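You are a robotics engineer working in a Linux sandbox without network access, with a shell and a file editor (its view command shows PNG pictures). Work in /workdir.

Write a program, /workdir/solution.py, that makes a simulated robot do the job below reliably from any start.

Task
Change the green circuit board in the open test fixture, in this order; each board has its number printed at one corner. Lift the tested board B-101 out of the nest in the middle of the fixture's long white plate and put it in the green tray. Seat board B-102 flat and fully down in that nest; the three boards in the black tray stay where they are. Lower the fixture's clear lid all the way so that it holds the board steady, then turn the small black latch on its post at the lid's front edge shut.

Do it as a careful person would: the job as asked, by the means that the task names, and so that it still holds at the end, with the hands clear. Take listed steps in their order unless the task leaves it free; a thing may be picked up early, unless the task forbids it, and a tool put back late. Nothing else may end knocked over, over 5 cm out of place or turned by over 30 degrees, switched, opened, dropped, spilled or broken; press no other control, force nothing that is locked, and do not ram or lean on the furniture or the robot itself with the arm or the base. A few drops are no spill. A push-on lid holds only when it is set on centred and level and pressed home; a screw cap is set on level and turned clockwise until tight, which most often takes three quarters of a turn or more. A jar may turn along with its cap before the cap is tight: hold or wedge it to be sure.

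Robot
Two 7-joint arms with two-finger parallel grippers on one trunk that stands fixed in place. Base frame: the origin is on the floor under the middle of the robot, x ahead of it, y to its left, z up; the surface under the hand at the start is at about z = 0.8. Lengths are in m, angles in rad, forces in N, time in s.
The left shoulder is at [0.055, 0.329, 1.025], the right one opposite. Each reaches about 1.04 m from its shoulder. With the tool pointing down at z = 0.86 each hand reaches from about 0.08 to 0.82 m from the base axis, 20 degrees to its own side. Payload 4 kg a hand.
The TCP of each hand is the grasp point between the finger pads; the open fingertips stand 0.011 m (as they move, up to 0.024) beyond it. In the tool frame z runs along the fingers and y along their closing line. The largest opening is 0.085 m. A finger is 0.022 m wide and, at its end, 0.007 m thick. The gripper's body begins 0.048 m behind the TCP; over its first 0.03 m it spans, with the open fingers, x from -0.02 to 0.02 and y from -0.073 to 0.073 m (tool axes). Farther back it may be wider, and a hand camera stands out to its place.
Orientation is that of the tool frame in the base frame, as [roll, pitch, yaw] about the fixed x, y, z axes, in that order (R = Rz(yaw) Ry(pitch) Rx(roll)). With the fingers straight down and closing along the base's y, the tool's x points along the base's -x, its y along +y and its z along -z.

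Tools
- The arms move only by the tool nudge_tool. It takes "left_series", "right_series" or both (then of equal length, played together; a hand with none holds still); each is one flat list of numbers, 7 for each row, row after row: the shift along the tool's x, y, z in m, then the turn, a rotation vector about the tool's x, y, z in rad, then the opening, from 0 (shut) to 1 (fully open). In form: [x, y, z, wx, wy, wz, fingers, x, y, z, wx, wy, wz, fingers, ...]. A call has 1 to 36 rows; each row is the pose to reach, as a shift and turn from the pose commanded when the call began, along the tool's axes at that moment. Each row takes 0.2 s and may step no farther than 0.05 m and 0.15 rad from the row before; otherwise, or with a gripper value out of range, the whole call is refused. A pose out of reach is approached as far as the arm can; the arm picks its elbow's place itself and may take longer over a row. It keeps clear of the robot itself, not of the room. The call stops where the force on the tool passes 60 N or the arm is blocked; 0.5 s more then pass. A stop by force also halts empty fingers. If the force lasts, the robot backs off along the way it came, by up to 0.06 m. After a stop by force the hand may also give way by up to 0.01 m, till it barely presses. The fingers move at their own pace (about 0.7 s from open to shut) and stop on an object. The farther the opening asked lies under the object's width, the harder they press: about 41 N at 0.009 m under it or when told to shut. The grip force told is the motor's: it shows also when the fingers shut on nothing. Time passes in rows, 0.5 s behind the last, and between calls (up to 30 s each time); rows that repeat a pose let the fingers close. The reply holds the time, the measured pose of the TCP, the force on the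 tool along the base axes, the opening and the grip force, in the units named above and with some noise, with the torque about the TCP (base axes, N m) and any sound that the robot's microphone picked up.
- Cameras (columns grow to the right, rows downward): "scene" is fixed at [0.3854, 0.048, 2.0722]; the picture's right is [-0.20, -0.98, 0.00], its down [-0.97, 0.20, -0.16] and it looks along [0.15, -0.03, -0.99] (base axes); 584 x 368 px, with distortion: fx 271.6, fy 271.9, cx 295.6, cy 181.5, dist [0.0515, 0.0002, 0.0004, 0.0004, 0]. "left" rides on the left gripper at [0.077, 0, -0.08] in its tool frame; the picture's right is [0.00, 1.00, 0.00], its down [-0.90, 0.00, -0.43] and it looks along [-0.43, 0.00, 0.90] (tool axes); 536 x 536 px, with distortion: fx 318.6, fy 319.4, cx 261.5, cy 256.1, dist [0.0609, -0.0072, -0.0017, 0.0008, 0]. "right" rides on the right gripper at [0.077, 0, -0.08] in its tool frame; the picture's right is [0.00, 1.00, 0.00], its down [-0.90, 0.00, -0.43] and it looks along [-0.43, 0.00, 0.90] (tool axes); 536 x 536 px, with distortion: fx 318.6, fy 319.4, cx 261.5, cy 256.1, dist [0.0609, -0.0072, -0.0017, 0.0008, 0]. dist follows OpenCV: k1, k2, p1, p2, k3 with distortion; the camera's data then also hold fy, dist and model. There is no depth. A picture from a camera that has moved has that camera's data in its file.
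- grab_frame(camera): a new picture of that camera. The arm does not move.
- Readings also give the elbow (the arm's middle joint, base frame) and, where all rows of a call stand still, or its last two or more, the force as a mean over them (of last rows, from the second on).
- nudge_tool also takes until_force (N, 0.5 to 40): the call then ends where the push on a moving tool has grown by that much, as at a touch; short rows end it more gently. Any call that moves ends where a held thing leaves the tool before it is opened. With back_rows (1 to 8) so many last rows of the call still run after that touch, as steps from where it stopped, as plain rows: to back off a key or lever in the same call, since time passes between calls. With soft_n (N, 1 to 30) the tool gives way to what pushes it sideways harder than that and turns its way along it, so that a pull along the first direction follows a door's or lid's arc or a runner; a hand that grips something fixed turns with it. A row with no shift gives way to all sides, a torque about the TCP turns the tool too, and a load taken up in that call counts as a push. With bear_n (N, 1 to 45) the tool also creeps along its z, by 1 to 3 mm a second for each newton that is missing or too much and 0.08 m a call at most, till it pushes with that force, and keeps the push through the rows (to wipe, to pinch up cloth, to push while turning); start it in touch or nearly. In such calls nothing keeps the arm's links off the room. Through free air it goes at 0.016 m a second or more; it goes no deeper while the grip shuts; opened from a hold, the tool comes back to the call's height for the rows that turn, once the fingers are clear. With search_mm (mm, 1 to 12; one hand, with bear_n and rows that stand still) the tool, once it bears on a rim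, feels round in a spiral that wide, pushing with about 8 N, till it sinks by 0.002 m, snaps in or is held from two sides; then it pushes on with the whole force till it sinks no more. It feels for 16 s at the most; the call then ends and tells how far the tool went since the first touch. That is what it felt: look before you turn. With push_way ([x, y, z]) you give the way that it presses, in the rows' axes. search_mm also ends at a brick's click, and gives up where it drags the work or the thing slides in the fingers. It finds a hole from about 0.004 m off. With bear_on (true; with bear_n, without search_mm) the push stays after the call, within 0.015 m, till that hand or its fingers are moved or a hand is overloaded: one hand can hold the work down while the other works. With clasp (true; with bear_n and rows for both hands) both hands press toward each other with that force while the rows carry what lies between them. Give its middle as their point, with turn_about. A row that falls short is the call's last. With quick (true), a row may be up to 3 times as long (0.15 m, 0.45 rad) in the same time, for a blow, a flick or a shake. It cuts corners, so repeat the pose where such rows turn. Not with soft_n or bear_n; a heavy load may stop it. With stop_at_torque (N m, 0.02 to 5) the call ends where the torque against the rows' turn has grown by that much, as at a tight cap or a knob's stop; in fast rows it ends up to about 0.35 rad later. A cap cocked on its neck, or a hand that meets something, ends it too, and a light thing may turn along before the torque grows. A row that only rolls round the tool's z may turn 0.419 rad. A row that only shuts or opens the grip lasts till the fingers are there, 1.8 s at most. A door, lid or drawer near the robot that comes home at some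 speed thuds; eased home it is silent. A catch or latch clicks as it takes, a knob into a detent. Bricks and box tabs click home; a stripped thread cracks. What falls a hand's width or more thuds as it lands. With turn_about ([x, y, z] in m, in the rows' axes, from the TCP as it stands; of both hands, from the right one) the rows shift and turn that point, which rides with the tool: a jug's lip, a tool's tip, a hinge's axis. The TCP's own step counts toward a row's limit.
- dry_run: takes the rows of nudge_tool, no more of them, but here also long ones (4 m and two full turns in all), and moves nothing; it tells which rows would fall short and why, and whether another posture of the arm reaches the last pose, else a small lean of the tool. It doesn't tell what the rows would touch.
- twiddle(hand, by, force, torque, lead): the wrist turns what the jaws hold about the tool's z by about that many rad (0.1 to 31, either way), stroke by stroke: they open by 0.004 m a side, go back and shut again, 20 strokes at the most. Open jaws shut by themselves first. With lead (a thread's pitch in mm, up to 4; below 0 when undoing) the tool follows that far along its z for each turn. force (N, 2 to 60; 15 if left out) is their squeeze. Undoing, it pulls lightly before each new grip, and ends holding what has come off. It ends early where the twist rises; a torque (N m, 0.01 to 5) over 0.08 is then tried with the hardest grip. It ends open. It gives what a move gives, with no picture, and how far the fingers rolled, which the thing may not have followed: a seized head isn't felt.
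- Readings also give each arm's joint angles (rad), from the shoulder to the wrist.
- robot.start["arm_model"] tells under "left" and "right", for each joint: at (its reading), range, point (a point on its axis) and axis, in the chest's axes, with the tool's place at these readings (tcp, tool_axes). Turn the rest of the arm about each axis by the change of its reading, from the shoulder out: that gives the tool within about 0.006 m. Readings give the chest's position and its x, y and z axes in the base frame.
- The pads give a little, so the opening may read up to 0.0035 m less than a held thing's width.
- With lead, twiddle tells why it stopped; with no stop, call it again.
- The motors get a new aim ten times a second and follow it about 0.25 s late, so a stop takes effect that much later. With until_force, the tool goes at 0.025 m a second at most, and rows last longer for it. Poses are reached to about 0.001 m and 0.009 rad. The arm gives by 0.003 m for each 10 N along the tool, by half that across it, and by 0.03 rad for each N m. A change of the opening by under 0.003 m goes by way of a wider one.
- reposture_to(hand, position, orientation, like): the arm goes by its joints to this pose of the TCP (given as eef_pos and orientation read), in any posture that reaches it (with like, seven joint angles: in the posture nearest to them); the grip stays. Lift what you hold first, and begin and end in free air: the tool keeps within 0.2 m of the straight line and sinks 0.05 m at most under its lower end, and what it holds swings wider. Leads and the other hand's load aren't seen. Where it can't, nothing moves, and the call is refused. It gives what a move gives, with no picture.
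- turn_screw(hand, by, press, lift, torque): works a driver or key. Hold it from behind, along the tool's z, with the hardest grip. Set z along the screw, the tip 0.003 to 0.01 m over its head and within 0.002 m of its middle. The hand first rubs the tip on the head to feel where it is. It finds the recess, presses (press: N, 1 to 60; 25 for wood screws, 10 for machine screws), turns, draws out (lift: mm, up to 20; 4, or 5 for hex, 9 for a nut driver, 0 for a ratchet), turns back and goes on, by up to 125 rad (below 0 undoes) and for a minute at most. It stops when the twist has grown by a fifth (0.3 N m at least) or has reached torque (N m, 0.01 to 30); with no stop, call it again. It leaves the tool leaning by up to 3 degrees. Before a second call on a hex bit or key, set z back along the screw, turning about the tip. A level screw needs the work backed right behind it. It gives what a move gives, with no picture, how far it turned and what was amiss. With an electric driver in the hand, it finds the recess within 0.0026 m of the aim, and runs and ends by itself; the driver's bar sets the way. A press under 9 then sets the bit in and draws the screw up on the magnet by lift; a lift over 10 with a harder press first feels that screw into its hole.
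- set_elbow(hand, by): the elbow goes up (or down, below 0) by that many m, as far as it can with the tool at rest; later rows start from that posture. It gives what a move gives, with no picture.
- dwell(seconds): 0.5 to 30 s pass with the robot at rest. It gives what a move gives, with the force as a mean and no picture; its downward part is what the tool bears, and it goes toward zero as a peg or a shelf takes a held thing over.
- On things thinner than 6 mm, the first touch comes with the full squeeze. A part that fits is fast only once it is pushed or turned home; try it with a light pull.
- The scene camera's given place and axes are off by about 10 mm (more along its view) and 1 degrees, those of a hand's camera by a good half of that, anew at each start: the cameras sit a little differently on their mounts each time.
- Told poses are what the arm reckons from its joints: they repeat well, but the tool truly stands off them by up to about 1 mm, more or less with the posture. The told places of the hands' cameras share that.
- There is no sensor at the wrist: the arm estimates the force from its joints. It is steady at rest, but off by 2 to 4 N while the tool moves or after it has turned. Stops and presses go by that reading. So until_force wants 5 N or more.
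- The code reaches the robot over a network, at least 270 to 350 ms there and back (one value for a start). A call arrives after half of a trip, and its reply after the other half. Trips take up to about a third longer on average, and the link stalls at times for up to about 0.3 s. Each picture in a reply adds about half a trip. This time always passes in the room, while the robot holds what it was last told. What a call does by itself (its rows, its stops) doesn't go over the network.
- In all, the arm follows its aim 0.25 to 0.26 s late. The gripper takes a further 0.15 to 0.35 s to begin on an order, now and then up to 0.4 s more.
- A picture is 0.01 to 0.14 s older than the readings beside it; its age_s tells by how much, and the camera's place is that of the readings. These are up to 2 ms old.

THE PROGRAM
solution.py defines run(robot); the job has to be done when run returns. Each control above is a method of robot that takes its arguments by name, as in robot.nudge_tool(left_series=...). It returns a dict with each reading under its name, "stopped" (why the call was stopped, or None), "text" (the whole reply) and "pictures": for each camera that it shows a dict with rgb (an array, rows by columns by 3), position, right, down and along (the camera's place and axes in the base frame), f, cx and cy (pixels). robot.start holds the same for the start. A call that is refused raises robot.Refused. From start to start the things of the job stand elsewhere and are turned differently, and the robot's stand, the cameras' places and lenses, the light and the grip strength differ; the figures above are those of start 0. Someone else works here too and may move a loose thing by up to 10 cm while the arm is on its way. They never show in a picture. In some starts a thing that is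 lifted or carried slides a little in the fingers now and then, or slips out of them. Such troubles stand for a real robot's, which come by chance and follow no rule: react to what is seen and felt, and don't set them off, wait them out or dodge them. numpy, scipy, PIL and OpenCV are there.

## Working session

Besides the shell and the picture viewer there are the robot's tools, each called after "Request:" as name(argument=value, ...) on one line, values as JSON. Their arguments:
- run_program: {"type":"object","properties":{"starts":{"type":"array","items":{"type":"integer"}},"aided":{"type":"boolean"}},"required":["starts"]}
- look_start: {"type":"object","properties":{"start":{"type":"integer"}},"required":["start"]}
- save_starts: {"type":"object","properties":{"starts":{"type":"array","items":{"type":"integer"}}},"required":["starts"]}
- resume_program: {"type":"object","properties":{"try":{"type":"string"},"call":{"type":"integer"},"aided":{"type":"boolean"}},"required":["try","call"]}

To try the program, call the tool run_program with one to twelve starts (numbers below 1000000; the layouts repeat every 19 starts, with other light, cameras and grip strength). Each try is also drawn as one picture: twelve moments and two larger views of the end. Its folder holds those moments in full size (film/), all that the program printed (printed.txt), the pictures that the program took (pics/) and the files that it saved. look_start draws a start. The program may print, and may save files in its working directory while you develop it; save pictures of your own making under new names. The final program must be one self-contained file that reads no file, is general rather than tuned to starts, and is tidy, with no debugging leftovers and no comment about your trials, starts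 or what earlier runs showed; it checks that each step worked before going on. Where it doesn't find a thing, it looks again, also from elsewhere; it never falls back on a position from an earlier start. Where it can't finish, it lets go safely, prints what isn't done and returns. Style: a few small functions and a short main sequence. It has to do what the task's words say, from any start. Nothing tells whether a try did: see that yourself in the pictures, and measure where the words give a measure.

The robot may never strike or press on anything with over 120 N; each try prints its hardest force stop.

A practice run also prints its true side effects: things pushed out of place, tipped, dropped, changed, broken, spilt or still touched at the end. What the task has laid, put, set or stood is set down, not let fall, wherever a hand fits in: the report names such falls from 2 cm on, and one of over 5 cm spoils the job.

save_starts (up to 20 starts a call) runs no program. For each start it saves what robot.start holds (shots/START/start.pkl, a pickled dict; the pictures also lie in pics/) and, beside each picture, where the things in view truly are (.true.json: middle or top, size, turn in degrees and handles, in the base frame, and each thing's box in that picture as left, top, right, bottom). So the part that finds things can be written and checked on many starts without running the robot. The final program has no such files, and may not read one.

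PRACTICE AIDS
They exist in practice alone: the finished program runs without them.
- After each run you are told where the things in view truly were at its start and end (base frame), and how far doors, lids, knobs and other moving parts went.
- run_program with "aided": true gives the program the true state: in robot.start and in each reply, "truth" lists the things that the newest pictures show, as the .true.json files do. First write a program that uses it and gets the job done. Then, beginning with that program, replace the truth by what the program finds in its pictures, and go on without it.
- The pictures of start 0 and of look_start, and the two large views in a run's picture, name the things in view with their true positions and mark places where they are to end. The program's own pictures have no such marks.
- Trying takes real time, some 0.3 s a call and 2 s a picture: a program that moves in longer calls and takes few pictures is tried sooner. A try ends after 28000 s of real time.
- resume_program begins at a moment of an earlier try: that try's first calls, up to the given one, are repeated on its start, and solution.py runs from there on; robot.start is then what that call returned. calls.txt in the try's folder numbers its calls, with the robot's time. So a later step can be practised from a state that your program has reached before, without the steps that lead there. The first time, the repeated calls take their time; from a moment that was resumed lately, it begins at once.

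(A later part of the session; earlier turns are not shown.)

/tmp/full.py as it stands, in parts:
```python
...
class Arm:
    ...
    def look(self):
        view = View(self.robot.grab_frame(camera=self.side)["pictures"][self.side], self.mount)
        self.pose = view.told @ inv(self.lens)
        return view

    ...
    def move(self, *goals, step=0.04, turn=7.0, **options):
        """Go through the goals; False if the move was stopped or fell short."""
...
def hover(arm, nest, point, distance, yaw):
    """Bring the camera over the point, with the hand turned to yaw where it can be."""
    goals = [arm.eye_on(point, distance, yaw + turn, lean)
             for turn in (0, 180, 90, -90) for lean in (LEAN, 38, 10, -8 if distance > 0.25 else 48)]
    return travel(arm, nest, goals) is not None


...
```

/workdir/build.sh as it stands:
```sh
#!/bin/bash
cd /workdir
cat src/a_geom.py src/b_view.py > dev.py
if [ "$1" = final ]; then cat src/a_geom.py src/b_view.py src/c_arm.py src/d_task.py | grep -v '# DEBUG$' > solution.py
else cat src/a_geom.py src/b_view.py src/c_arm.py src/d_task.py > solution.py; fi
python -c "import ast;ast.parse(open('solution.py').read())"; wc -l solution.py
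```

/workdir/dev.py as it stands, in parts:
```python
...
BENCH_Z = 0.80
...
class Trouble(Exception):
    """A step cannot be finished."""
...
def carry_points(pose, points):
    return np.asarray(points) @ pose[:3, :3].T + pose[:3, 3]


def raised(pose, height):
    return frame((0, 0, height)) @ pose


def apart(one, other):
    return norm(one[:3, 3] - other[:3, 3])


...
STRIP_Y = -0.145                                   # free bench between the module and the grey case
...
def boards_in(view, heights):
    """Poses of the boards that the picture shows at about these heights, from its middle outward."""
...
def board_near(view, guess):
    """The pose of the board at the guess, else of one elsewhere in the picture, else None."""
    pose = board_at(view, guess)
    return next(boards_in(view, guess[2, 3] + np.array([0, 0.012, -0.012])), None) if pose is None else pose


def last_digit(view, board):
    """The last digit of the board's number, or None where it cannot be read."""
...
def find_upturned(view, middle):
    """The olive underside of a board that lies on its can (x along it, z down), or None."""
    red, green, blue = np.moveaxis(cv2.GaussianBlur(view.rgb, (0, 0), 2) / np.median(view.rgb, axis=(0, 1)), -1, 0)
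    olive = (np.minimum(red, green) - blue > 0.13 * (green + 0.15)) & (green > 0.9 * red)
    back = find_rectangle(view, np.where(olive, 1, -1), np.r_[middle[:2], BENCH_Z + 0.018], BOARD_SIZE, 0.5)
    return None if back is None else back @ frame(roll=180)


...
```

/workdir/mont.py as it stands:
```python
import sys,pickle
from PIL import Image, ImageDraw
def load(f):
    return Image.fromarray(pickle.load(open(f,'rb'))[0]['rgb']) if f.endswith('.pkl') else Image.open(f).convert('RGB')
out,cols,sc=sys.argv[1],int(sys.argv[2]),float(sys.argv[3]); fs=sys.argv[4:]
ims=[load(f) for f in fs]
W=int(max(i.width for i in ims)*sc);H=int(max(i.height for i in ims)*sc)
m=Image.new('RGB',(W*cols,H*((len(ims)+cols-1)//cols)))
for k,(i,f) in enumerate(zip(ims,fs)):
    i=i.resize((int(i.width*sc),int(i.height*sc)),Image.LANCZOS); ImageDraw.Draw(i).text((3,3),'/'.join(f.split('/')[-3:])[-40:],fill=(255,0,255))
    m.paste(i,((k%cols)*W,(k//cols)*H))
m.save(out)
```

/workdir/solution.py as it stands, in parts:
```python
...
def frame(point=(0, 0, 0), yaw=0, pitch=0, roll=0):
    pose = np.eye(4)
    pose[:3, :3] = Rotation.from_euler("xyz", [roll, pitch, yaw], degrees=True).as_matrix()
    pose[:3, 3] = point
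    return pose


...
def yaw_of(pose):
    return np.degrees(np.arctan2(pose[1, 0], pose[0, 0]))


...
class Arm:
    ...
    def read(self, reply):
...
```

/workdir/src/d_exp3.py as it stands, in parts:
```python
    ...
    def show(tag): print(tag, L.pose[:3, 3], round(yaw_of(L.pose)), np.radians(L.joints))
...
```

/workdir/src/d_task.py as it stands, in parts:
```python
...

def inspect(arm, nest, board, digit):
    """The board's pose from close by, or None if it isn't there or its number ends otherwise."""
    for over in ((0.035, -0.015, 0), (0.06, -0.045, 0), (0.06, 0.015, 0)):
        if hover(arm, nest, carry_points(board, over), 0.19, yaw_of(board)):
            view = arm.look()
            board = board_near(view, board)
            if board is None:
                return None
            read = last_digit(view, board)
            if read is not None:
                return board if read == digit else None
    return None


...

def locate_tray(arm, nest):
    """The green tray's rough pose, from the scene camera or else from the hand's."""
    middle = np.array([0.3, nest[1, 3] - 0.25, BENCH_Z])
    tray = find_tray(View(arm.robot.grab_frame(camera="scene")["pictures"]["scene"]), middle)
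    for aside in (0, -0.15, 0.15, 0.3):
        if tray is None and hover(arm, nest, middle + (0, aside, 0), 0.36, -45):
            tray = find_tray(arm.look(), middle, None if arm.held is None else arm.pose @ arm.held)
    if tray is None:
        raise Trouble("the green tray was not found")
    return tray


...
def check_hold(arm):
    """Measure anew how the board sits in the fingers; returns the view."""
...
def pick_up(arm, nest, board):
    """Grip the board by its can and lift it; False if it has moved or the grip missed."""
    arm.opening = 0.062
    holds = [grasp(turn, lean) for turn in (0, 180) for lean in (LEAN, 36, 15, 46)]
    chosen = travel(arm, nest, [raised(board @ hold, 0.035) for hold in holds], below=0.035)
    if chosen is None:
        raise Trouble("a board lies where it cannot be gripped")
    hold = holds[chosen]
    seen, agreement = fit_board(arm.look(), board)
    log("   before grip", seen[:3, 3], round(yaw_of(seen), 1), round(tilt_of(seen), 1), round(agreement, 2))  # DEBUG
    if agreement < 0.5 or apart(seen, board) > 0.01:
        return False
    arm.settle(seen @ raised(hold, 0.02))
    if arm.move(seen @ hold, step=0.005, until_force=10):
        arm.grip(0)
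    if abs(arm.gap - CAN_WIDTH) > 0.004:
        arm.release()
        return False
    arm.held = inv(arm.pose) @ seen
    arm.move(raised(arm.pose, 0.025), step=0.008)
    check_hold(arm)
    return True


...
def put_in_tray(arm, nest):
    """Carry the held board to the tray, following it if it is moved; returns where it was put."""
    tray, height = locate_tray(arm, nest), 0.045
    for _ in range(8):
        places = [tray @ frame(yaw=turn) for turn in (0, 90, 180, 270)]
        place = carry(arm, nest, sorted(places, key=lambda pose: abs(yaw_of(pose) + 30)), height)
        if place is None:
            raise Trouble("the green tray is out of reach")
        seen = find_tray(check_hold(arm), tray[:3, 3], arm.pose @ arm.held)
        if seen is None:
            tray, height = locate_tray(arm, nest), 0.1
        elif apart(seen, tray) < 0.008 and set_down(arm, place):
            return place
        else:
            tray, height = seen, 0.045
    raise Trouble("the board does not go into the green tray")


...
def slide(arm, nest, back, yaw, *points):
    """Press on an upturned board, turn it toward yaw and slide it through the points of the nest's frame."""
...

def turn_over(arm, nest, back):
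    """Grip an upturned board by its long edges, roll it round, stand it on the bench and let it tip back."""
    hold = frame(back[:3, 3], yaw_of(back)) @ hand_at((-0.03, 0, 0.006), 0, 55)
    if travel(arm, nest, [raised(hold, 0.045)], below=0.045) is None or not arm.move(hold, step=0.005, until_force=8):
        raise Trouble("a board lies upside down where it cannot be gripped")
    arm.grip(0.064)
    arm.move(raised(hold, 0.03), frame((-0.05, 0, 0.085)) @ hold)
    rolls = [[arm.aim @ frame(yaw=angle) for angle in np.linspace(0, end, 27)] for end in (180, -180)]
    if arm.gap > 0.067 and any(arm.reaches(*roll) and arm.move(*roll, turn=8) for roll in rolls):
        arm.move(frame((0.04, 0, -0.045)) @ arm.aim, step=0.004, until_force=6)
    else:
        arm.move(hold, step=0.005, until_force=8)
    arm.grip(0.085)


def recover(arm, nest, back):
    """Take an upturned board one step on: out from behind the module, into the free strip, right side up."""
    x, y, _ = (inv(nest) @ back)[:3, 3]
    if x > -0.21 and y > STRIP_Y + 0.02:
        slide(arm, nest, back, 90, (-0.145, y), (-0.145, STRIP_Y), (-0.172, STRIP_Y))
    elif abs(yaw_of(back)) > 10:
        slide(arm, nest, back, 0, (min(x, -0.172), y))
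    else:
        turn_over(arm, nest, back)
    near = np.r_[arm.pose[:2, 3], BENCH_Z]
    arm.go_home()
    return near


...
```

```bash
cd /workdir && grep "^l 379.9\|^l 381.9\|^l 401.4\|^l 403.8" runs/023_start5/log.txt; grep -h "stopped\|as much" runs/015_start*/log.txt | sed 's/.*\] //' | sed 's/[0-9]\+/N/g' | sort | uniq -c; grep -h "^[lr] " runs/0{15,17,2}*_start*/log.txt | sed 's/.*\]//' | sed 's/[0-9]\+/N/g' | sort | uniq -c | sort -rn | head -20
```

```text
l 379.9 7 [ 0.221  -0.2405  0.8355] miss [-0.1  0.1  7.3] yaw 3 F [0.1, -1.6, -1.0] 0.046 [ 1.1  1.1 -1.   1.3  1.3  1.5 -2.3]
l 381.9 3 [ 0.2205 -0.2399  0.8579] miss [ 0.4 -0.1  7.6] yaw 3 F [0.3, -1.5, -1.3] 0.046 [ 1.1  1.1 -1.   1.3  1.3  1.6 -2.2]
l 401.4 7 [ 0.2348 -0.2466  0.8355] miss [-0.4  0.1  3.2] yaw -84 F [1.2, 1.7, 4.9] 0.046 [ 0.5  1.2 -1.3  1.8  1.6  0.9 -0.9]
l 403.8 1 [ 0.2348 -0.2466  0.8355] miss [-0.6  0.2  3.3] yaw -84 F [0.0, 0.7, 0.9] 0.0616 [ 0.5  1.2 -1.3  1.8  1.6  0.9 -0.9]
      3 stopped in row N (left hand): the force on the tool changed by as much as was asked; the commanded pose now lies on the row's line
      2 stopped in row N (left hand): the held thing left the tool; the commanded pose is now the measured one
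   1158 
     37  stopped in row N (left hand): the force on the tool changed by as much as was asked; the commanded pose now lies on the row's line
     18  stopped in row N (left hand): the force on the tool changed by as much as was asked; the commanded pose now lies on the row's lin
      9  heard: click
      5  stopped in row N (left hand): the held thing left the tool; the commanded pose is now the measured one
```

```bash
cd /workdir && python - <<'E'
s=open('src/d_task.py').read()
s=s.replace("    tray, height = locate_tray(arm, nest), 0.045\n    for _ in range(8):","    tray, height, place = locate_tray(arm, nest), 0.045, frame(yaw=-30)\n    for _ in range(8):")
s=s.replace("key=lambda pose: abs(yaw_of(pose) + 30)), height)","key=lambda pose: abs(yaw_of(inv(place) @ pose))), height)")
open('src/d_task.py','w').write(s)
E
sed -i 's/^RANGE = .*/RANGE = (-0.185, -0.12)/' src/d_drop.py; ./build.sh; cat src/d_drop.py >> solution.py
```

```text
919 solution.py
```

Request:
run_program(starts=[3,8,13], aided=true)

```text
start 3: the program ran to its end; ended at 126 s after 78 calls; force stops 0; side effects: module/cap is still touched; board was dropped, not set down; picture: runs/024_start3/film.png
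truly, at the start (base frame, m): circuit board middle [0.742, 0.177, 0.909], turned 90.0 degrees; green tray top [0.309, -0.003, 0.803], turned -55.0 degrees; circuit board middle [0.271, 0.18, 0.809], turned -150.0 degrees; board nest top [0.742, 0.177, 0.9], turned 90.0 degrees; acrylic fixture lid middle [0.889, 0.169, 1.099], turned to 72.0 degrees (shut 0.0, open 72.0); lid latch middle [0.627, 0.034, 0.936], turned to 90.0 degrees (shut 0.0, open 90.0); module cover middle [0.548, 0.349, 0.979], turned 90.0 degrees; electronics module middle [0.54, 0.349, 0.971], turned 90.0 degrees; circuit board middle [0.474, -0.385, 0.813], turned 87.0 degrees; board tray middle [0.52, -0.445, 0.811], turned 90.0 degrees; module cover middle [0.52, 0.485, 0.818], turned 93.0 degrees; circuit board middle [0.567, -0.385, 0.813], turned 93.0 degrees; grey case cover middle [0.5, -0.185, 0.806], turned 94.0 degrees; electronics module middle [0.512, 0.485, 0.81], turned 93.0 degrees; module cover middle [0.505, 0.135, 0.818], turned 86.0 degrees; programming plug middle [0.45, 0.595, 0.847], turned 90.0 degrees
truly, at the end (base frame, m): circuit board middle [0.503, 0.048, 0.809], turned -4.0 degrees; green tray top [0.309, -0.003, 0.803], turned -55.0 degrees; circuit board middle [0.271, 0.18, 0.809], turned -150.0 degrees; board nest top [0.742, 0.177, 0.9], turned 90.0 degrees; acrylic fixture lid middle [0.889, 0.169, 1.099], turned to 72.0 degrees (shut 0.0, open 72.0); lid latch middle [0.627, 0.034, 0.936], turned to 90.0 degrees (shut 0.0, open 90.0); module cover middle [0.505, 0.135, 0.818], turned 86.0 degrees; electronics module middle [0.496, 0.136, 0.81], turned 86.0 degrees; grey module case middle [0.497, -0.07, 0.807], turned 90.0 degrees; pass tray middle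 [0.309, -0.003, 0.811], turned -55.0 degrees; grey case cover middle [0.5, -0.185, 0.806], turned 94.0 degrees; white nest plate middle [0.742, 0.163, 0.9], turned 90.0 degrees; electronics module middle [0.54, 0.349, 0.971], turned 90.0 degrees; tray-side clamp arm middle [0.76, -0.094, 0.915], turned to 0.0 degrees (shut 0.0, open 90.0); module cover middle [0.548, 0.349, 0.979], turned 90.0 degrees; circuit board middle [0.567, -0.385, 0.813], turned 93.0 degrees
truly, parts that move: acrylic fixture lid turns from 0 (shut) to 72 (open) degrees: 72 at the start, 72 to 72 on the way, 72 at the end; lid latch turns from 0 (shut) to 90 (open) degrees: 90 at the start, 90 to 90 on the way, 90 at the end; tray-side clamp lever turns from 0 (shut) to 58 (open) degrees: -0 at the start, -0 to -0 on the way, -0 at the end; sprung pressure fingers slides from 0 (shut) to 3 (open) mm: -0 at the start, -0 to -0 on the way, -0 at the end; tray-side clamp arm turns from 0 (shut) to 90 (open) degrees: 0 at the start, 0 to 0 on the way, 0 at the end; console-side clamp arm turns from 0 (shut) to 90 (open) degrees: 0 at the start, 0 to 0 on the way, 0 at the end; console-side clamp lever turns from 0 (shut) to 58 (open) degrees: -0 at the start, -0 to -0 on the way, -0 at the end
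drop up -128 [([-145, -26, -91], 91, 0)]
drop down -128 [([-240, -129, -91], -4, 180)]
a board lies upside down where it cannot be gripped

start 8: the program ran to its end; ended at 852 s after 459 calls; force stops 0; side effects: board was dropped, not set down; picture: runs/024_start8/film.png
truly, at the start (base frame, m): circuit board middle [0.742, 0.177, 0.909], turned 90.0 degrees; green tray top [0.222, 0.039, 0.803], turned 79.0 degrees; circuit board middle [0.218, 0.201, 0.809], turned -43.0 degrees; board nest top [0.742, 0.177, 0.9], turned 90.0 degrees; acrylic fixture lid middle [0.889, 0.169, 1.099], turned to 72.0 degrees (shut 0.0, open 72.0); lid latch middle [0.627, 0.034, 0.936], turned to 90.0 degrees (shut 0.0, open 90.0); module cover middle [0.548, 0.349, 0.979], turned 90.0 degrees; electronics module middle [0.54, 0.349, 0.971], turned 90.0 degrees; circuit board middle [0.474, -0.385, 0.813], turned 87.0 degrees; board tray middle [0.52, -0.445, 0.811], turned 90.0 degrees; module cover middle [0.52, 0.485, 0.818], turned 93.0 degrees; grey case cover middle [0.5, -0.185, 0.806], turned 94.0 degrees; circuit board middle [0.567, -0.385, 0.813], turned 93.0 degrees; electronics module middle [0.512, 0.485, 0.81], turned 93.0 degrees; module cover middle [0.505, 0.135, 0.818], turned 86.0 degrees; programming plug middle [0.45, 0.595, 0.847], turned 90.0 degrees
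truly, at the end (base frame, m): circuit board middle [0.572, 0.217, 0.809], turned 35.0 degrees; green tray top [0.222, 0.039, 0.803], turned 79.0 degrees; circuit board middle [0.218, 0.201, 0.809], turned -43.0 degrees; board nest top [0.742, 0.177, 0.9], turned 90.0 degrees; acrylic fixture lid middle [0.889, 0.169, 1.099], turned to 72.0 degrees (shut 0.0, open 72.0); lid latch middle [0.627, 0.034, 0.936], turned to 90.0 degrees (shut 0.0, open 90.0); module cover middle [0.481, 0.137, 0.818], turned 87.0 degrees; electronics module middle [0.472, 0.137, 0.81], turned 87.0 degrees; white nest plate middle [0.742, 0.163, 0.9], turned 90.0 degrees; electronics module middle [0.54, 0.349, 0.971], turned 90.0 degrees; module cover middle [0.548, 0.349, 0.979], turned 90.0 degrees; console-side clamp arm middle [0.73, 0.423, 0.915], turned to 0.0 degrees (shut 0.0, open 90.0); grey module case middle [0.497, -0.07, 0.807], turned 90.0 degrees; console-side clamp lever middle [0.73, 0.443, 0.955], turned to -0.0 degrees (shut 0.0, open 58.0); module cover middle [0.52, 0.485, 0.818], turned 93.0 degrees; electronics module middle [0.512, 0.485, 0.81], turned 93.0 degrees
truly, parts that move: acrylic fixture lid turns from 0 (shut) to 72 (open) degrees: 72 at the start, 72 to 72 on the way, 72 at the end; lid latch turns from 0 (shut) to 90 (open) degrees: 90 at the start, 90 to 90 on the way, 90 at the end; tray-side clamp lever turns from 0 (shut) to 58 (open) degrees: -0 at the start, -0 to -0 on the way, -0 at the end; sprung pressure fingers slides from 0 (shut) to 3 (open) mm: -0 at the start, -0 to -0 on the way, -0 at the end; tray-side clamp arm turns from 0 (shut) to 90 (open) degrees: 0 at the start, 0 to 0 on the way, 0 at the end; console-side clamp arm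 turns from 0 (shut) to 90 (open) degrees: 0 at the start, 0 to 0 on the way, 0 at the end; console-side clamp lever turns from 0 (shut) to 58 (open) degrees: -0 at the start, -0 to -0 on the way, -0 at the end
drop up -179 [([-197, -37, -68], 92, 0)]
drop up -128 [([-158, -41, -89], 84, 167)]
   recover [([-174, -120, -92], 81, 180)]
   recover [([-173, -147, -92], 90, 180)]
   recover [([-176, -150, -92], 138, 180)]
   recover [([-179, -153, -92], 177, 180)]
   recover [([-219, -149, -92], 172, 0)]
drop up -180 [([-154, -43, -92], 83, 0)]
drop down -179 [([-160, -15, -80], 83, 20)]
drop up -180 [([-160, -33, -92], 85, 0)]
drop down -153 [([-166, -20, -89], 102, 167)]
   recover [([-184, -142, -92], 98, 180)]
   recover [([-187, -145, -92], 146, 180)]
   recover [([-187, -145, -92], 178, 180)]
   recover [([-213, -142, -92], 169, 0)]
drop up -128 [([-159, -31, -92], 99, 0)]
drop up -154 [([-154, -30, -92], 98, 0)]
drop down -154 [([-156, -25, -92], 85, 180)]
   recover [([-174, -146, -92], 91, 180)]
   recover [([-174, -149, -92], 140, 180)]
   recover [([-177, -151, -92], 176, 180)]
   recover [([-225, -148, -92], 177, 0)]
drop up -128 [([-146, -30, -92], 90, 0)]
drop down -128 [([-170, 39, -92], 35, 0)]
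a board lies where it cannot be gripped

start 13: the program ran to its end; ended at 528 s after 269 calls; force stops 0; side effects: none; picture: runs/024_start13/film.png
truly, at the start (base frame, m): circuit board middle [0.792, 0.177, 0.909], turned 90.0 degrees; green tray top [0.279, -0.291, 0.803], turned -92.0 degrees; circuit board middle [0.289, 0.156, 0.809], turned -108.0 degrees; board nest top [0.792, 0.177, 0.9], turned 90.0 degrees; acrylic fixture lid middle [0.939, 0.169, 1.099], turned to 72.0 degrees (shut 0.0, open 72.0); lid latch middle [0.677, 0.034, 0.936], turned to 90.0 degrees (shut 0.0, open 90.0); module cover middle [0.598, 0.349, 0.979], turned 90.0 degrees; electronics module middle [0.59, 0.349, 0.971], turned 90.0 degrees; pass tray middle [0.279, -0.291, 0.811], turned -92.0 degrees; circuit board middle [0.524, -0.385, 0.813], turned 87.0 degrees; board tray middle [0.57, -0.445, 0.811], turned 90.0 degrees; module cover middle [0.57, 0.485, 0.818], turned 93.0 degrees; grey case cover middle [0.55, -0.185, 0.806], turned 94.0 degrees; electronics module middle [0.562, 0.485, 0.81], turned 93.0 degrees; circuit board middle [0.617, -0.385, 0.813], turned 93.0 degrees; programming plug middle [0.5, 0.595, 0.847], turned 90.0 degrees
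truly, at the end (base frame, m): circuit board middle [0.647, 0.159, 0.821], turned 101.0 degrees; green tray top [0.279, -0.291, 0.803], turned -92.0 degrees; circuit board middle [0.289, 0.156, 0.809], turned -108.0 degrees; board nest top [0.792, 0.177, 0.9], turned 90.0 degrees; acrylic fixture lid middle [0.939, 0.169, 1.099], turned to 72.0 degrees (shut 0.0, open 72.0); lid latch middle [0.677, 0.034, 0.936], turned to 90.0 degrees (shut 0.0, open 90.0); electronics module middle [0.546, 0.136, 0.81], turned 86.0 degrees; module cover middle [0.555, 0.135, 0.818], turned 86.0 degrees; circuit board middle [0.524, -0.385, 0.813], turned 87.0 degrees; circuit board middle [0.617, -0.385, 0.813], turned 93.0 degrees; board tray middle [0.57, -0.445, 0.811], turned 90.0 degrees; electronics module middle [0.59, 0.349, 0.971], turned 90.0 degrees; grey module case middle [0.547, -0.07, 0.807], turned 90.0 degrees; module cover middle [0.598, 0.349, 0.979], turned 90.0 degrees; circuit board middle [0.616, -0.504, 0.813], turned 89.0 degrees; grey case cover middle [0.55, -0.185, 0.806], turned 94.0 degrees
truly, parts that move: acrylic fixture lid turns from 0 (shut) to 72 (open) degrees: 72 at the start, 72 to 72 on the way, 72 at the end; lid latch turns from 0 (shut) to 90 (open) degrees: 90 at the start, 90 to 90 on the way, 90 at the end; tray-side clamp lever turns from 0 (shut) to 58 (open) degrees: -0 at the start, -0 to -0 on the way, -0 at the end; sprung pressure fingers slides from 0 (shut) to 3 (open) mm: -0 at the start, -0 to -0 on the way, -0 at the end; console-side clamp arm turns from 0 (shut) to 90 (open) degrees: 0 at the start, 0 to 0 on the way, 0 at the end; console-side clamp lever turns from 0 (shut) to 58 (open) degrees: -0 at the start,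 -0 to -0 on the way, -0 at the end; air cylinder barrel turns from 0 (shut) to -40 (open) degrees: -34.5 at the start, -34.5 to -34.5 on the way, -34.5 at the end; tray-side clamp arm turns from 0 (shut) to 90 (open) degrees: 0 at the start, 0 to 0 on the way, 0 at the end
   slipped
   slipped
drop down -128 [([-94, -17, 2], 86, 7)]
drop down -179 [([-148, -21, -80], 96, 20)]
   slipped
board B-101 was not found
```

```bash
cd /workdir && n=$(grep -n SLIPPED runs/024_start13/log.txt | tail -1 | cut -d: -f1); tail -n +$((n-12)) runs/024_start13/log.txt | grep -v "dry\|home" | cut -c1-130 | head -70; ls runs/024_start13/pics | grep png | tr '\n' ' '
```

```text
l 162.2 11 [0.6388 0.1106 0.8578] miss [-0.2 -0.1  0.1] yaw 6 F [2.0, 0.0, 1.3] 0.0852 [ 1.1  0.8  0.8  2.  -0.3 -0.1 -0.5]
   at [0.6428 0.1558 0.8135] 5.6 20.2 [0.62, 0.62, 0.14]
   digit [0.84   0.4188 0.636 ]
l 168.3 12 [0.6482 0.1663 0.8773] miss [-0.1 -0.1 -0.6] yaw 5 F [-0.8, -0.3, -0.8] 0.062 [ 0.6  0.7  0.5  1.5 -0.3  0.8 -0.2]
   before grip [0.6433 0.1561 0.8139] 5.6 20.1 0.66
l 170.5 4 [0.6555 0.1673 0.8616] miss [-0.5  0.4 -0.2] yaw 6 F [-1.2, -1.0, -0.1] 0.062 [ 0.6  0.8  0.5  1.5 -0.3  0.7 -0.2]
l 172.4 5 [0.6487 0.1667 0.8428] miss [ 0.  -0.3 -0.1] yaw 6 F [0.4, -0.1, 0.6] 0.062 [ 0.6  0.8  0.5  1.5 -0.4  0.7 -0.1]
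l 174.5 1 [0.6487 0.1667 0.8428] miss [0.  0.3 0.7] yaw 6 F [2.4, -0.7, 1.9] 0.046 [ 0.6  0.8  0.5  1.5 -0.4  0.7 -0.1]
l 176.1 4 [0.6487 0.167  0.8685] miss [0.2 0.1 0.5] yaw 6 F [2.0, 0.2, -0.5] 0.0448 [ 0.6  0.7  0.5  1.5 -0.3  0.8 -0.2]
   at [0.643  0.1547 0.8394] 8.3 20.0 [0.09, 0.05, 0.04]
   held NOT seen
l 178.5 9 [0.7885 0.1876 0.9563] miss [-139.2  -21.   -86.4] yaw 0 F [0.4, -0.4, -0.2] 0.0 [ 0.6  0.7  0.5  1.5 -0.3  0.7 -0.2] st
SLIPPED at [0.6441 0.1559 0.8402]
l 182.6 8 [0.6156 0.1667 1.005 ] miss [-0.1  0.3 -0.5] yaw 0 F [0.9, 1.0, 0.4] 0.0852 [ 0.8  0.4  0.6  1.6 -0.2  0.8 -0.2]
   rectangle [0.094 0.072] 0.5 None
   at [0.6442 0.159  0.8139] 11.3 20.3 [0.96]
l 186.0 7 [0.6453 0.144  0.8868] miss [ 0.2 -0.1 -0.9] yaw 11 F [1.3, 0.6, 0.3] 0.0852 [ 0.8  0.7  0.6  1.6 -0.3  0.6 -0.4]
   at [0.6442 0.1585 0.8137] 11.3 20.1 [0.95]
   digit [-0.3216 -0.2394 -0.0869]
l 189.4 8 [0.6326 0.1716 0.8579] miss [-0.8  0.3 -1.3] yaw 11 F [1.9, -0.2, 1.7] 0.0852 [ 1.1  0.8  0.8  2.  -0.2 -0.2 -0.6]
   at [0.644  0.1584 0.8135] 11.4 20.4 [0.93]
   digit [0.1513 0.2547 0.2875]
   at [0.6442 0.159  0.8139] 11.3 20.3 [0.22, 0.96, 0.96]
   at [0.6442 0.159  0.8139] 11.3 20.3 [0.96]
   at [0.6466 0.1658 0.8722] 10.7 32.1 [0.08, 0.18, 0.14]
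   at [0.6448 0.1555 0.8628] 5.3 27.9 [0.04, 0.14, 0.12]
   at [0.6462 0.1556 0.8465] 12.7 29.8 [0.14, 0.18, 0.22]
   at [0.6434 0.1677 0.8998] 12.6 33.3 [0.1, 0.15, 0.15]
   at [0.645  0.153  0.8693] -176.4 28.6 [0.1, 0.15, 0.09]
   at [0.6461 0.1632 0.8728] 13.5 34.1 [0.08, 0.15, 0.19]
l 198.0 10 [0.7089 0.1773 1.0451] miss [-0.2  0.7 -1. ] yaw 0 F [0.9, 0.5, -0.2] 0.0852 [ 0.5  0.6  0.4  1.2 -0.2  1.  -0.1]
   rectangle [0.094 0.072] 0.5 None
   at [0.6442 0.1594 0.8139] 11.4 20.6 [0.24, 0.22, 0.71]
l 202.3 8 [0.6453 0.1444 0.8867] miss [-0.7 -0.1 -1. ] yaw 11 F [2.3, 1.4, 0.0] 0.0852 [ 0.8  0.7  0.5  1.6 -0.2  0.6 -0.5]
   at [0.6443 0.1588 0.8138] 11.3 20.1 [0.95]
   digit [-0.2661 -0.1465 -0.0098]
l 205.5 8 [0.6327 0.1719 0.858 ] miss [-0.1  0.5 -1.5] yaw 11 F [2.3, 1.7, 0.6] 0.0852 [ 1.1  0.8  0.8  2.  -0.1 -0.2 -0.7]
   at [0.6443 0.1583 0.8136] 11.4 20.2 [0.93]
   digit [0.1001 0.2263 0.1355]
   at [0.6442 0.1594 0.8139] 11.4 20.6 [0.24, 0.19, 0.71]
   at [0.6442 0.1594 0.8139] 11.4 20.6 [0.09, 0.71, 0.24]
   at [0.6638 0.1577 0.8602] 12.1 12.1 [0.24, 0.12, 0.1]
   at [0.6444 0.1594 0.8145] 11.3 20.5 [0.06, 0.43, 0.71]
   at [0.6803 0.1667 0.9031] 23.4 32.2 [0.25, 0.21, 0.3]
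   at [0.6738 0.1641 0.8883] 20.3 32.3 [0.05, 0.42, 0.05]
l 214.1 12 [0.5089 0.1273 1.0451] miss [-0.5  0.2 -1.2] yaw 0 F [0.9, -0.3, 0.1] 0.0852 [ 1.2  0.2  0.8  1.8  0.   0.8 -0.5]
   rectangle [0.094 0.072] 0.5 None
   at [0.6456 0.1594 0.8134] 10.9 17.1 [0.23, 0.77, 0.63]
l 218.4 9 [0.6472 0.1445 0.8881] miss [ 0.2  0.2 -1.1] yaw 11 F [0.3, 0.6, 0.1] 0.0852 [ 0.8  0.7  0.6  1.6 -0.3  0.6 -0.4]
   at [0.6443 0.1586 0.8138] 11.3 20.1 [0.95]
   digit [-0.3119 -0.2076 -0.0486]
l 221.9 8 [0.6328 0.1716 0.8579] miss [-1.   1.1 -1.6] yaw 11 F [1.2, -0.1, 1.6] 0.0852 [ 1.1  0.8  0.8  2.  -0.2 -0.2 -0.6]
   at [0.6443 0.1582 0.8136] 11.4 20.3 [0.93]
   digit [0.072  0.1823 0.156 ]
   at [0.2883 0.157  0.801 ] 162.0 1.3 [0.01, 0.74, 0.74]
l 228.9 24 [ 0.44   -0.02    0.8676] miss [-0.4 -0.4 -1.2] yaw -58 F [1.5, 0.0, -1.0] 0.0852 [ 0.5  0.5 -0.2  2.  -0.2  0.3  0.5]
l 234.7 24 [0.4072 0.0225 0.8708] miss [-0.4  0.8 -0.5] yaw 162 F [4.4, -6.2, -6.1] 0.0852 [ 0.2  1.  -0.9  1.2  0.5  1.5  2.4]
l 237.1 8 [0.2926 0.1713 0.8869] miss [-0.5  0.5 -0.6] yaw 162 F [5.4, -6.9, -5.6] 0.0852 [-0.1  0.7 -1.   1.9  0.4  1.3  2.4]
   at [0.2884 0.1557 0.8015] 162.2 0.6 [0.98]
   digit [0.4037 0.7837 0.5896]
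   at [0.2883 0.157  0.801 ] 162.0 1.3 [0.74, 0.74, 0.67]
   at [0.6456 0.1594 0.8134] 10.9 17.1 [0.02, 0.77, 0.28]
   at [0.6456 0.1594 0.8134] 10.9 17.1 [0.65, 0.77, 0.64]
   at [0.2883 0.157  0.801 ] 162.0 1.3 [0.74, 0.72, 0.74]
   at [0.6363 0.1564 0.8876] 9.1 30.6 [0.12, 0.04, 0.14]
   at [0.3417 0.1467 0.8617] -100.7 34.1 [0.1, 0.15, 0.12]
   at [0.3313 0.156  0.8819] -107.6 2.7 [0.16, 0.12, 0.14]
   at [0.6222 0.1507 0.9041] 93.9 6.5 [0.15, 0.07, 0.05]
   at [0.3699 0.1447 0.8953] -102.9 31.8 [0.04, 0.15, 0.14]
   at [0.3315 0.156  0.8814] -107.7 3.6 [0.17, 0.13, 0.14]
000_left.png 000_right.png 000_scene.png 001_left.png 002_right.png 010_left.png 012_left.png 015_left.png 017_left.png 020_left.png 022_left.png 024_left.png 026_left.png 027_scene.png 031_left.png 035_left.png 040_left.png 047_left.png 054_left.png 058_left.png 063_left.png 076_left.png 079_left.png 084_left.png 090_left.png 096_scene.png 100_left.png 104_left.png 108_left.png 115_left.png 121_scene.png 125_left.png 129_left.png 132_left.png 137_left.png 142_left.png 149_left.png 152_left.png 156_left.png 160_left.png 163_left.png 166_left.png 170_left.png 173_left.png 176_left.png 183_left.png 189_left.png 221_left.png 226_left.png 230_left.png 236_left.png 242_left.png 247_left.png 251_left.png 257_left.png 260_left.png 264_left.png 267_left.png 270_left.png 273_left.png 278_left.png 283_left.png 286_left.png 291_left.png 296_left.png 302_left.png 306_left.png 311_left.png 
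```

```bash
cd /workdir && python mont.py /tmp/m.png 3 1 runs/024_start13/pics/{149,152,156}_left.png
```

```text
(no output)
```

View /tmp/m.png

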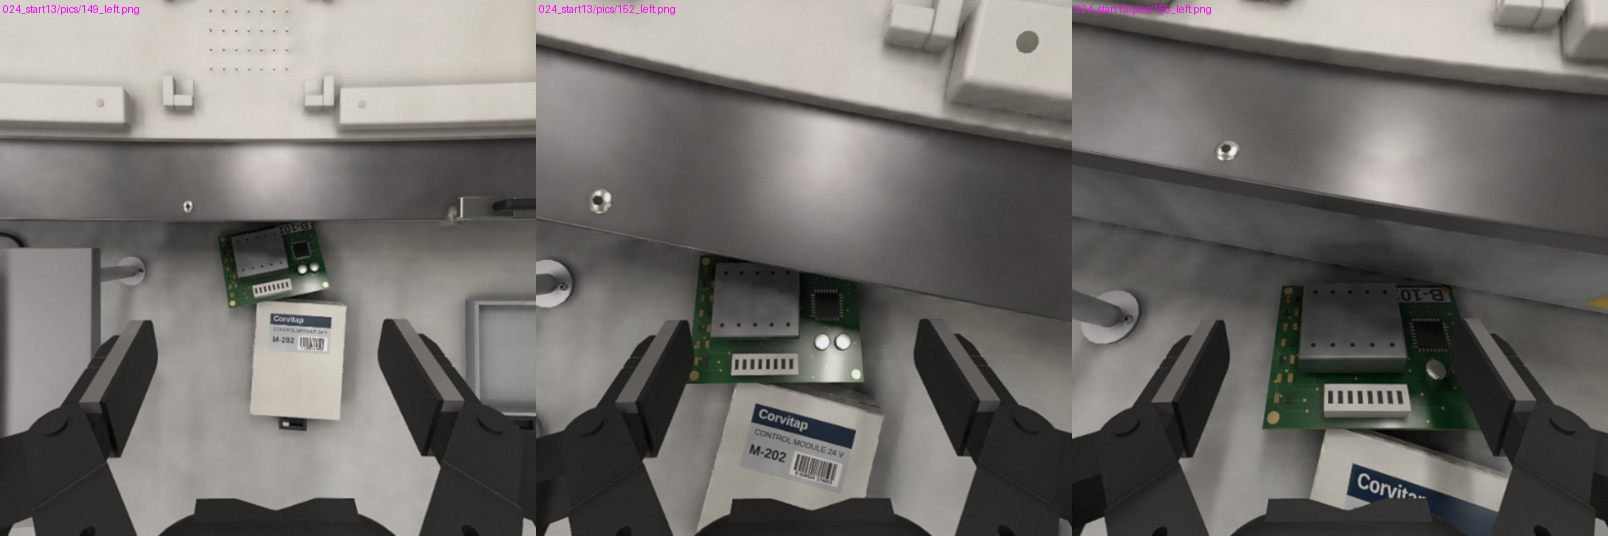

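```bash
cd /workdir && python - <<'E'
s=open('src/d_task.py').read()
old=s[s.index('def inspect('):s.index('def locate_tray')]
new='''def inspect(arm, nest, board):
    """The board's pose from close by and the last digit of its number, each None where it doesn't show."""
    for over in ((0.035, -0.015, 0), (0.06, -0.045, 0), (0.06, 0.015, 0)):
        if hover(arm, nest, carry_points(board, over), 0.19, yaw_of(board)):
            view = arm.look()
            board = board_near(view, board)
            digit = None if board is None else last_digit(view, board)
            if board is None or digit is not None:
                return board, digit
    return board, None


def find_board(arm, nest, digit, near):
    """Look for the board round the point near, then all over the work area.

    A board whose number is hidden counts only if it lies close to that point.
    """
    area = [(-0.45, 0), (-0.25, -0.05), (-0.05, 0), (-0.45, -0.28), (-0.25, -0.28), (-0.42, 0.15)]
    spots = sorted((np.r_[nest[:2, 3] + offset, BENCH_Z + 0.05] for offset in area), key=lambda spot: norm(spot - near))
    heights = sorted(BENCH_Z + np.array([0.003, 0.025, 0.08, 0.1]), key=lambda z: abs(z - near[2]))
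    for spot in [near] + 2 * spots:
        if hover(arm, nest, spot, 0.3, 0):
            view, others = arm.look(), []
            upturned = find_upturned(view, spot)
            if upturned is not None:
                return upturned
            for guess in boards_in(view, heights):
                if all(apart(guess, other) > 0.03 for other in others):
                    others.append(guess)
                    board, read = inspect(arm, nest, guess)
                    hidden = board is not None and read is None and norm(board[:2, 3] - near[:2]) < 0.1
                    if read == digit or hidden:
                        return board
    raise Trouble(f"board B-10{digit} was not found")


'''
s=s.replace(old,new)
s=s.replace("    arm.move(raised(arm.pose, 0.025), step=0.008)\n    check_hold(arm)","    arm.move(raised(arm.pose, 0.025), frame((-0.01, 0, 0.03)) @ arm.pose, step=0.008)\n    check_hold(arm)")
old=s[s.index('    if x > -0.21 and y >'):s.index('    else:\n        turn_over')]
new='''    clear_y = STRIP_Y if abs(y - STRIP_Y) < 0.04 else y
    if x > -0.21 and y > STRIP_Y + 0.02:
        slide(arm, nest, back, 90, (-0.145, y), (-0.145, STRIP_Y), (-0.172, STRIP_Y))
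    elif abs(yaw_of(back)) > 10 or abs(y - clear_y) > 0.009:
        slide(arm, nest, back, 0, (min(x, -0.172), clear_y))
'''
s=s.replace(old,new)
open('src/d_task.py','w').write(s)
E
./build.sh; cat sum.py
```

```text
922 solution.py
import sys,re,glob
for d in sorted(glob.glob(f'/workdir/runs/{sys.argv[1]}_start*'),key=lambda d:int(d.split('start')[-1])):
    T=open(d+'/log.txt').read(); L=T.split('\n')
    mv=[l for l in L if re.match(r'[lr] \d',l)]
    q=[[float(x) for x in re.findall(r'\[([^\]]*)\]',l)[3].split()] for l in mv[2:] if l[0]=='l']
    press=re.findall(r'hardest press[^:]*: (\d+)',T)
    slides=sum(max(abs(float(x)) for x in m.split())>3 for m in re.findall(r'held moved \[([^\]]*)\]',T))
    print(d.split('start')[-1],'t',mv[-1].split()[1],'q1',max(x[0] for x in q),'q2',min(x[1] for x in q),'homes',T.count('left home'),'dry',T.count('   dry'),'grips',T.count('before grip'),'slides',slides,'slips',[l[11:] for l in L if 'SLIPPED' in l],'unseen',T.count('NOT seen'),'press',press[-1:],re.findall(r'heard: (\w+)',T),'REFUSED'*T.count('refused'),open(d+'/printed.txt').read().strip()[:70])
```

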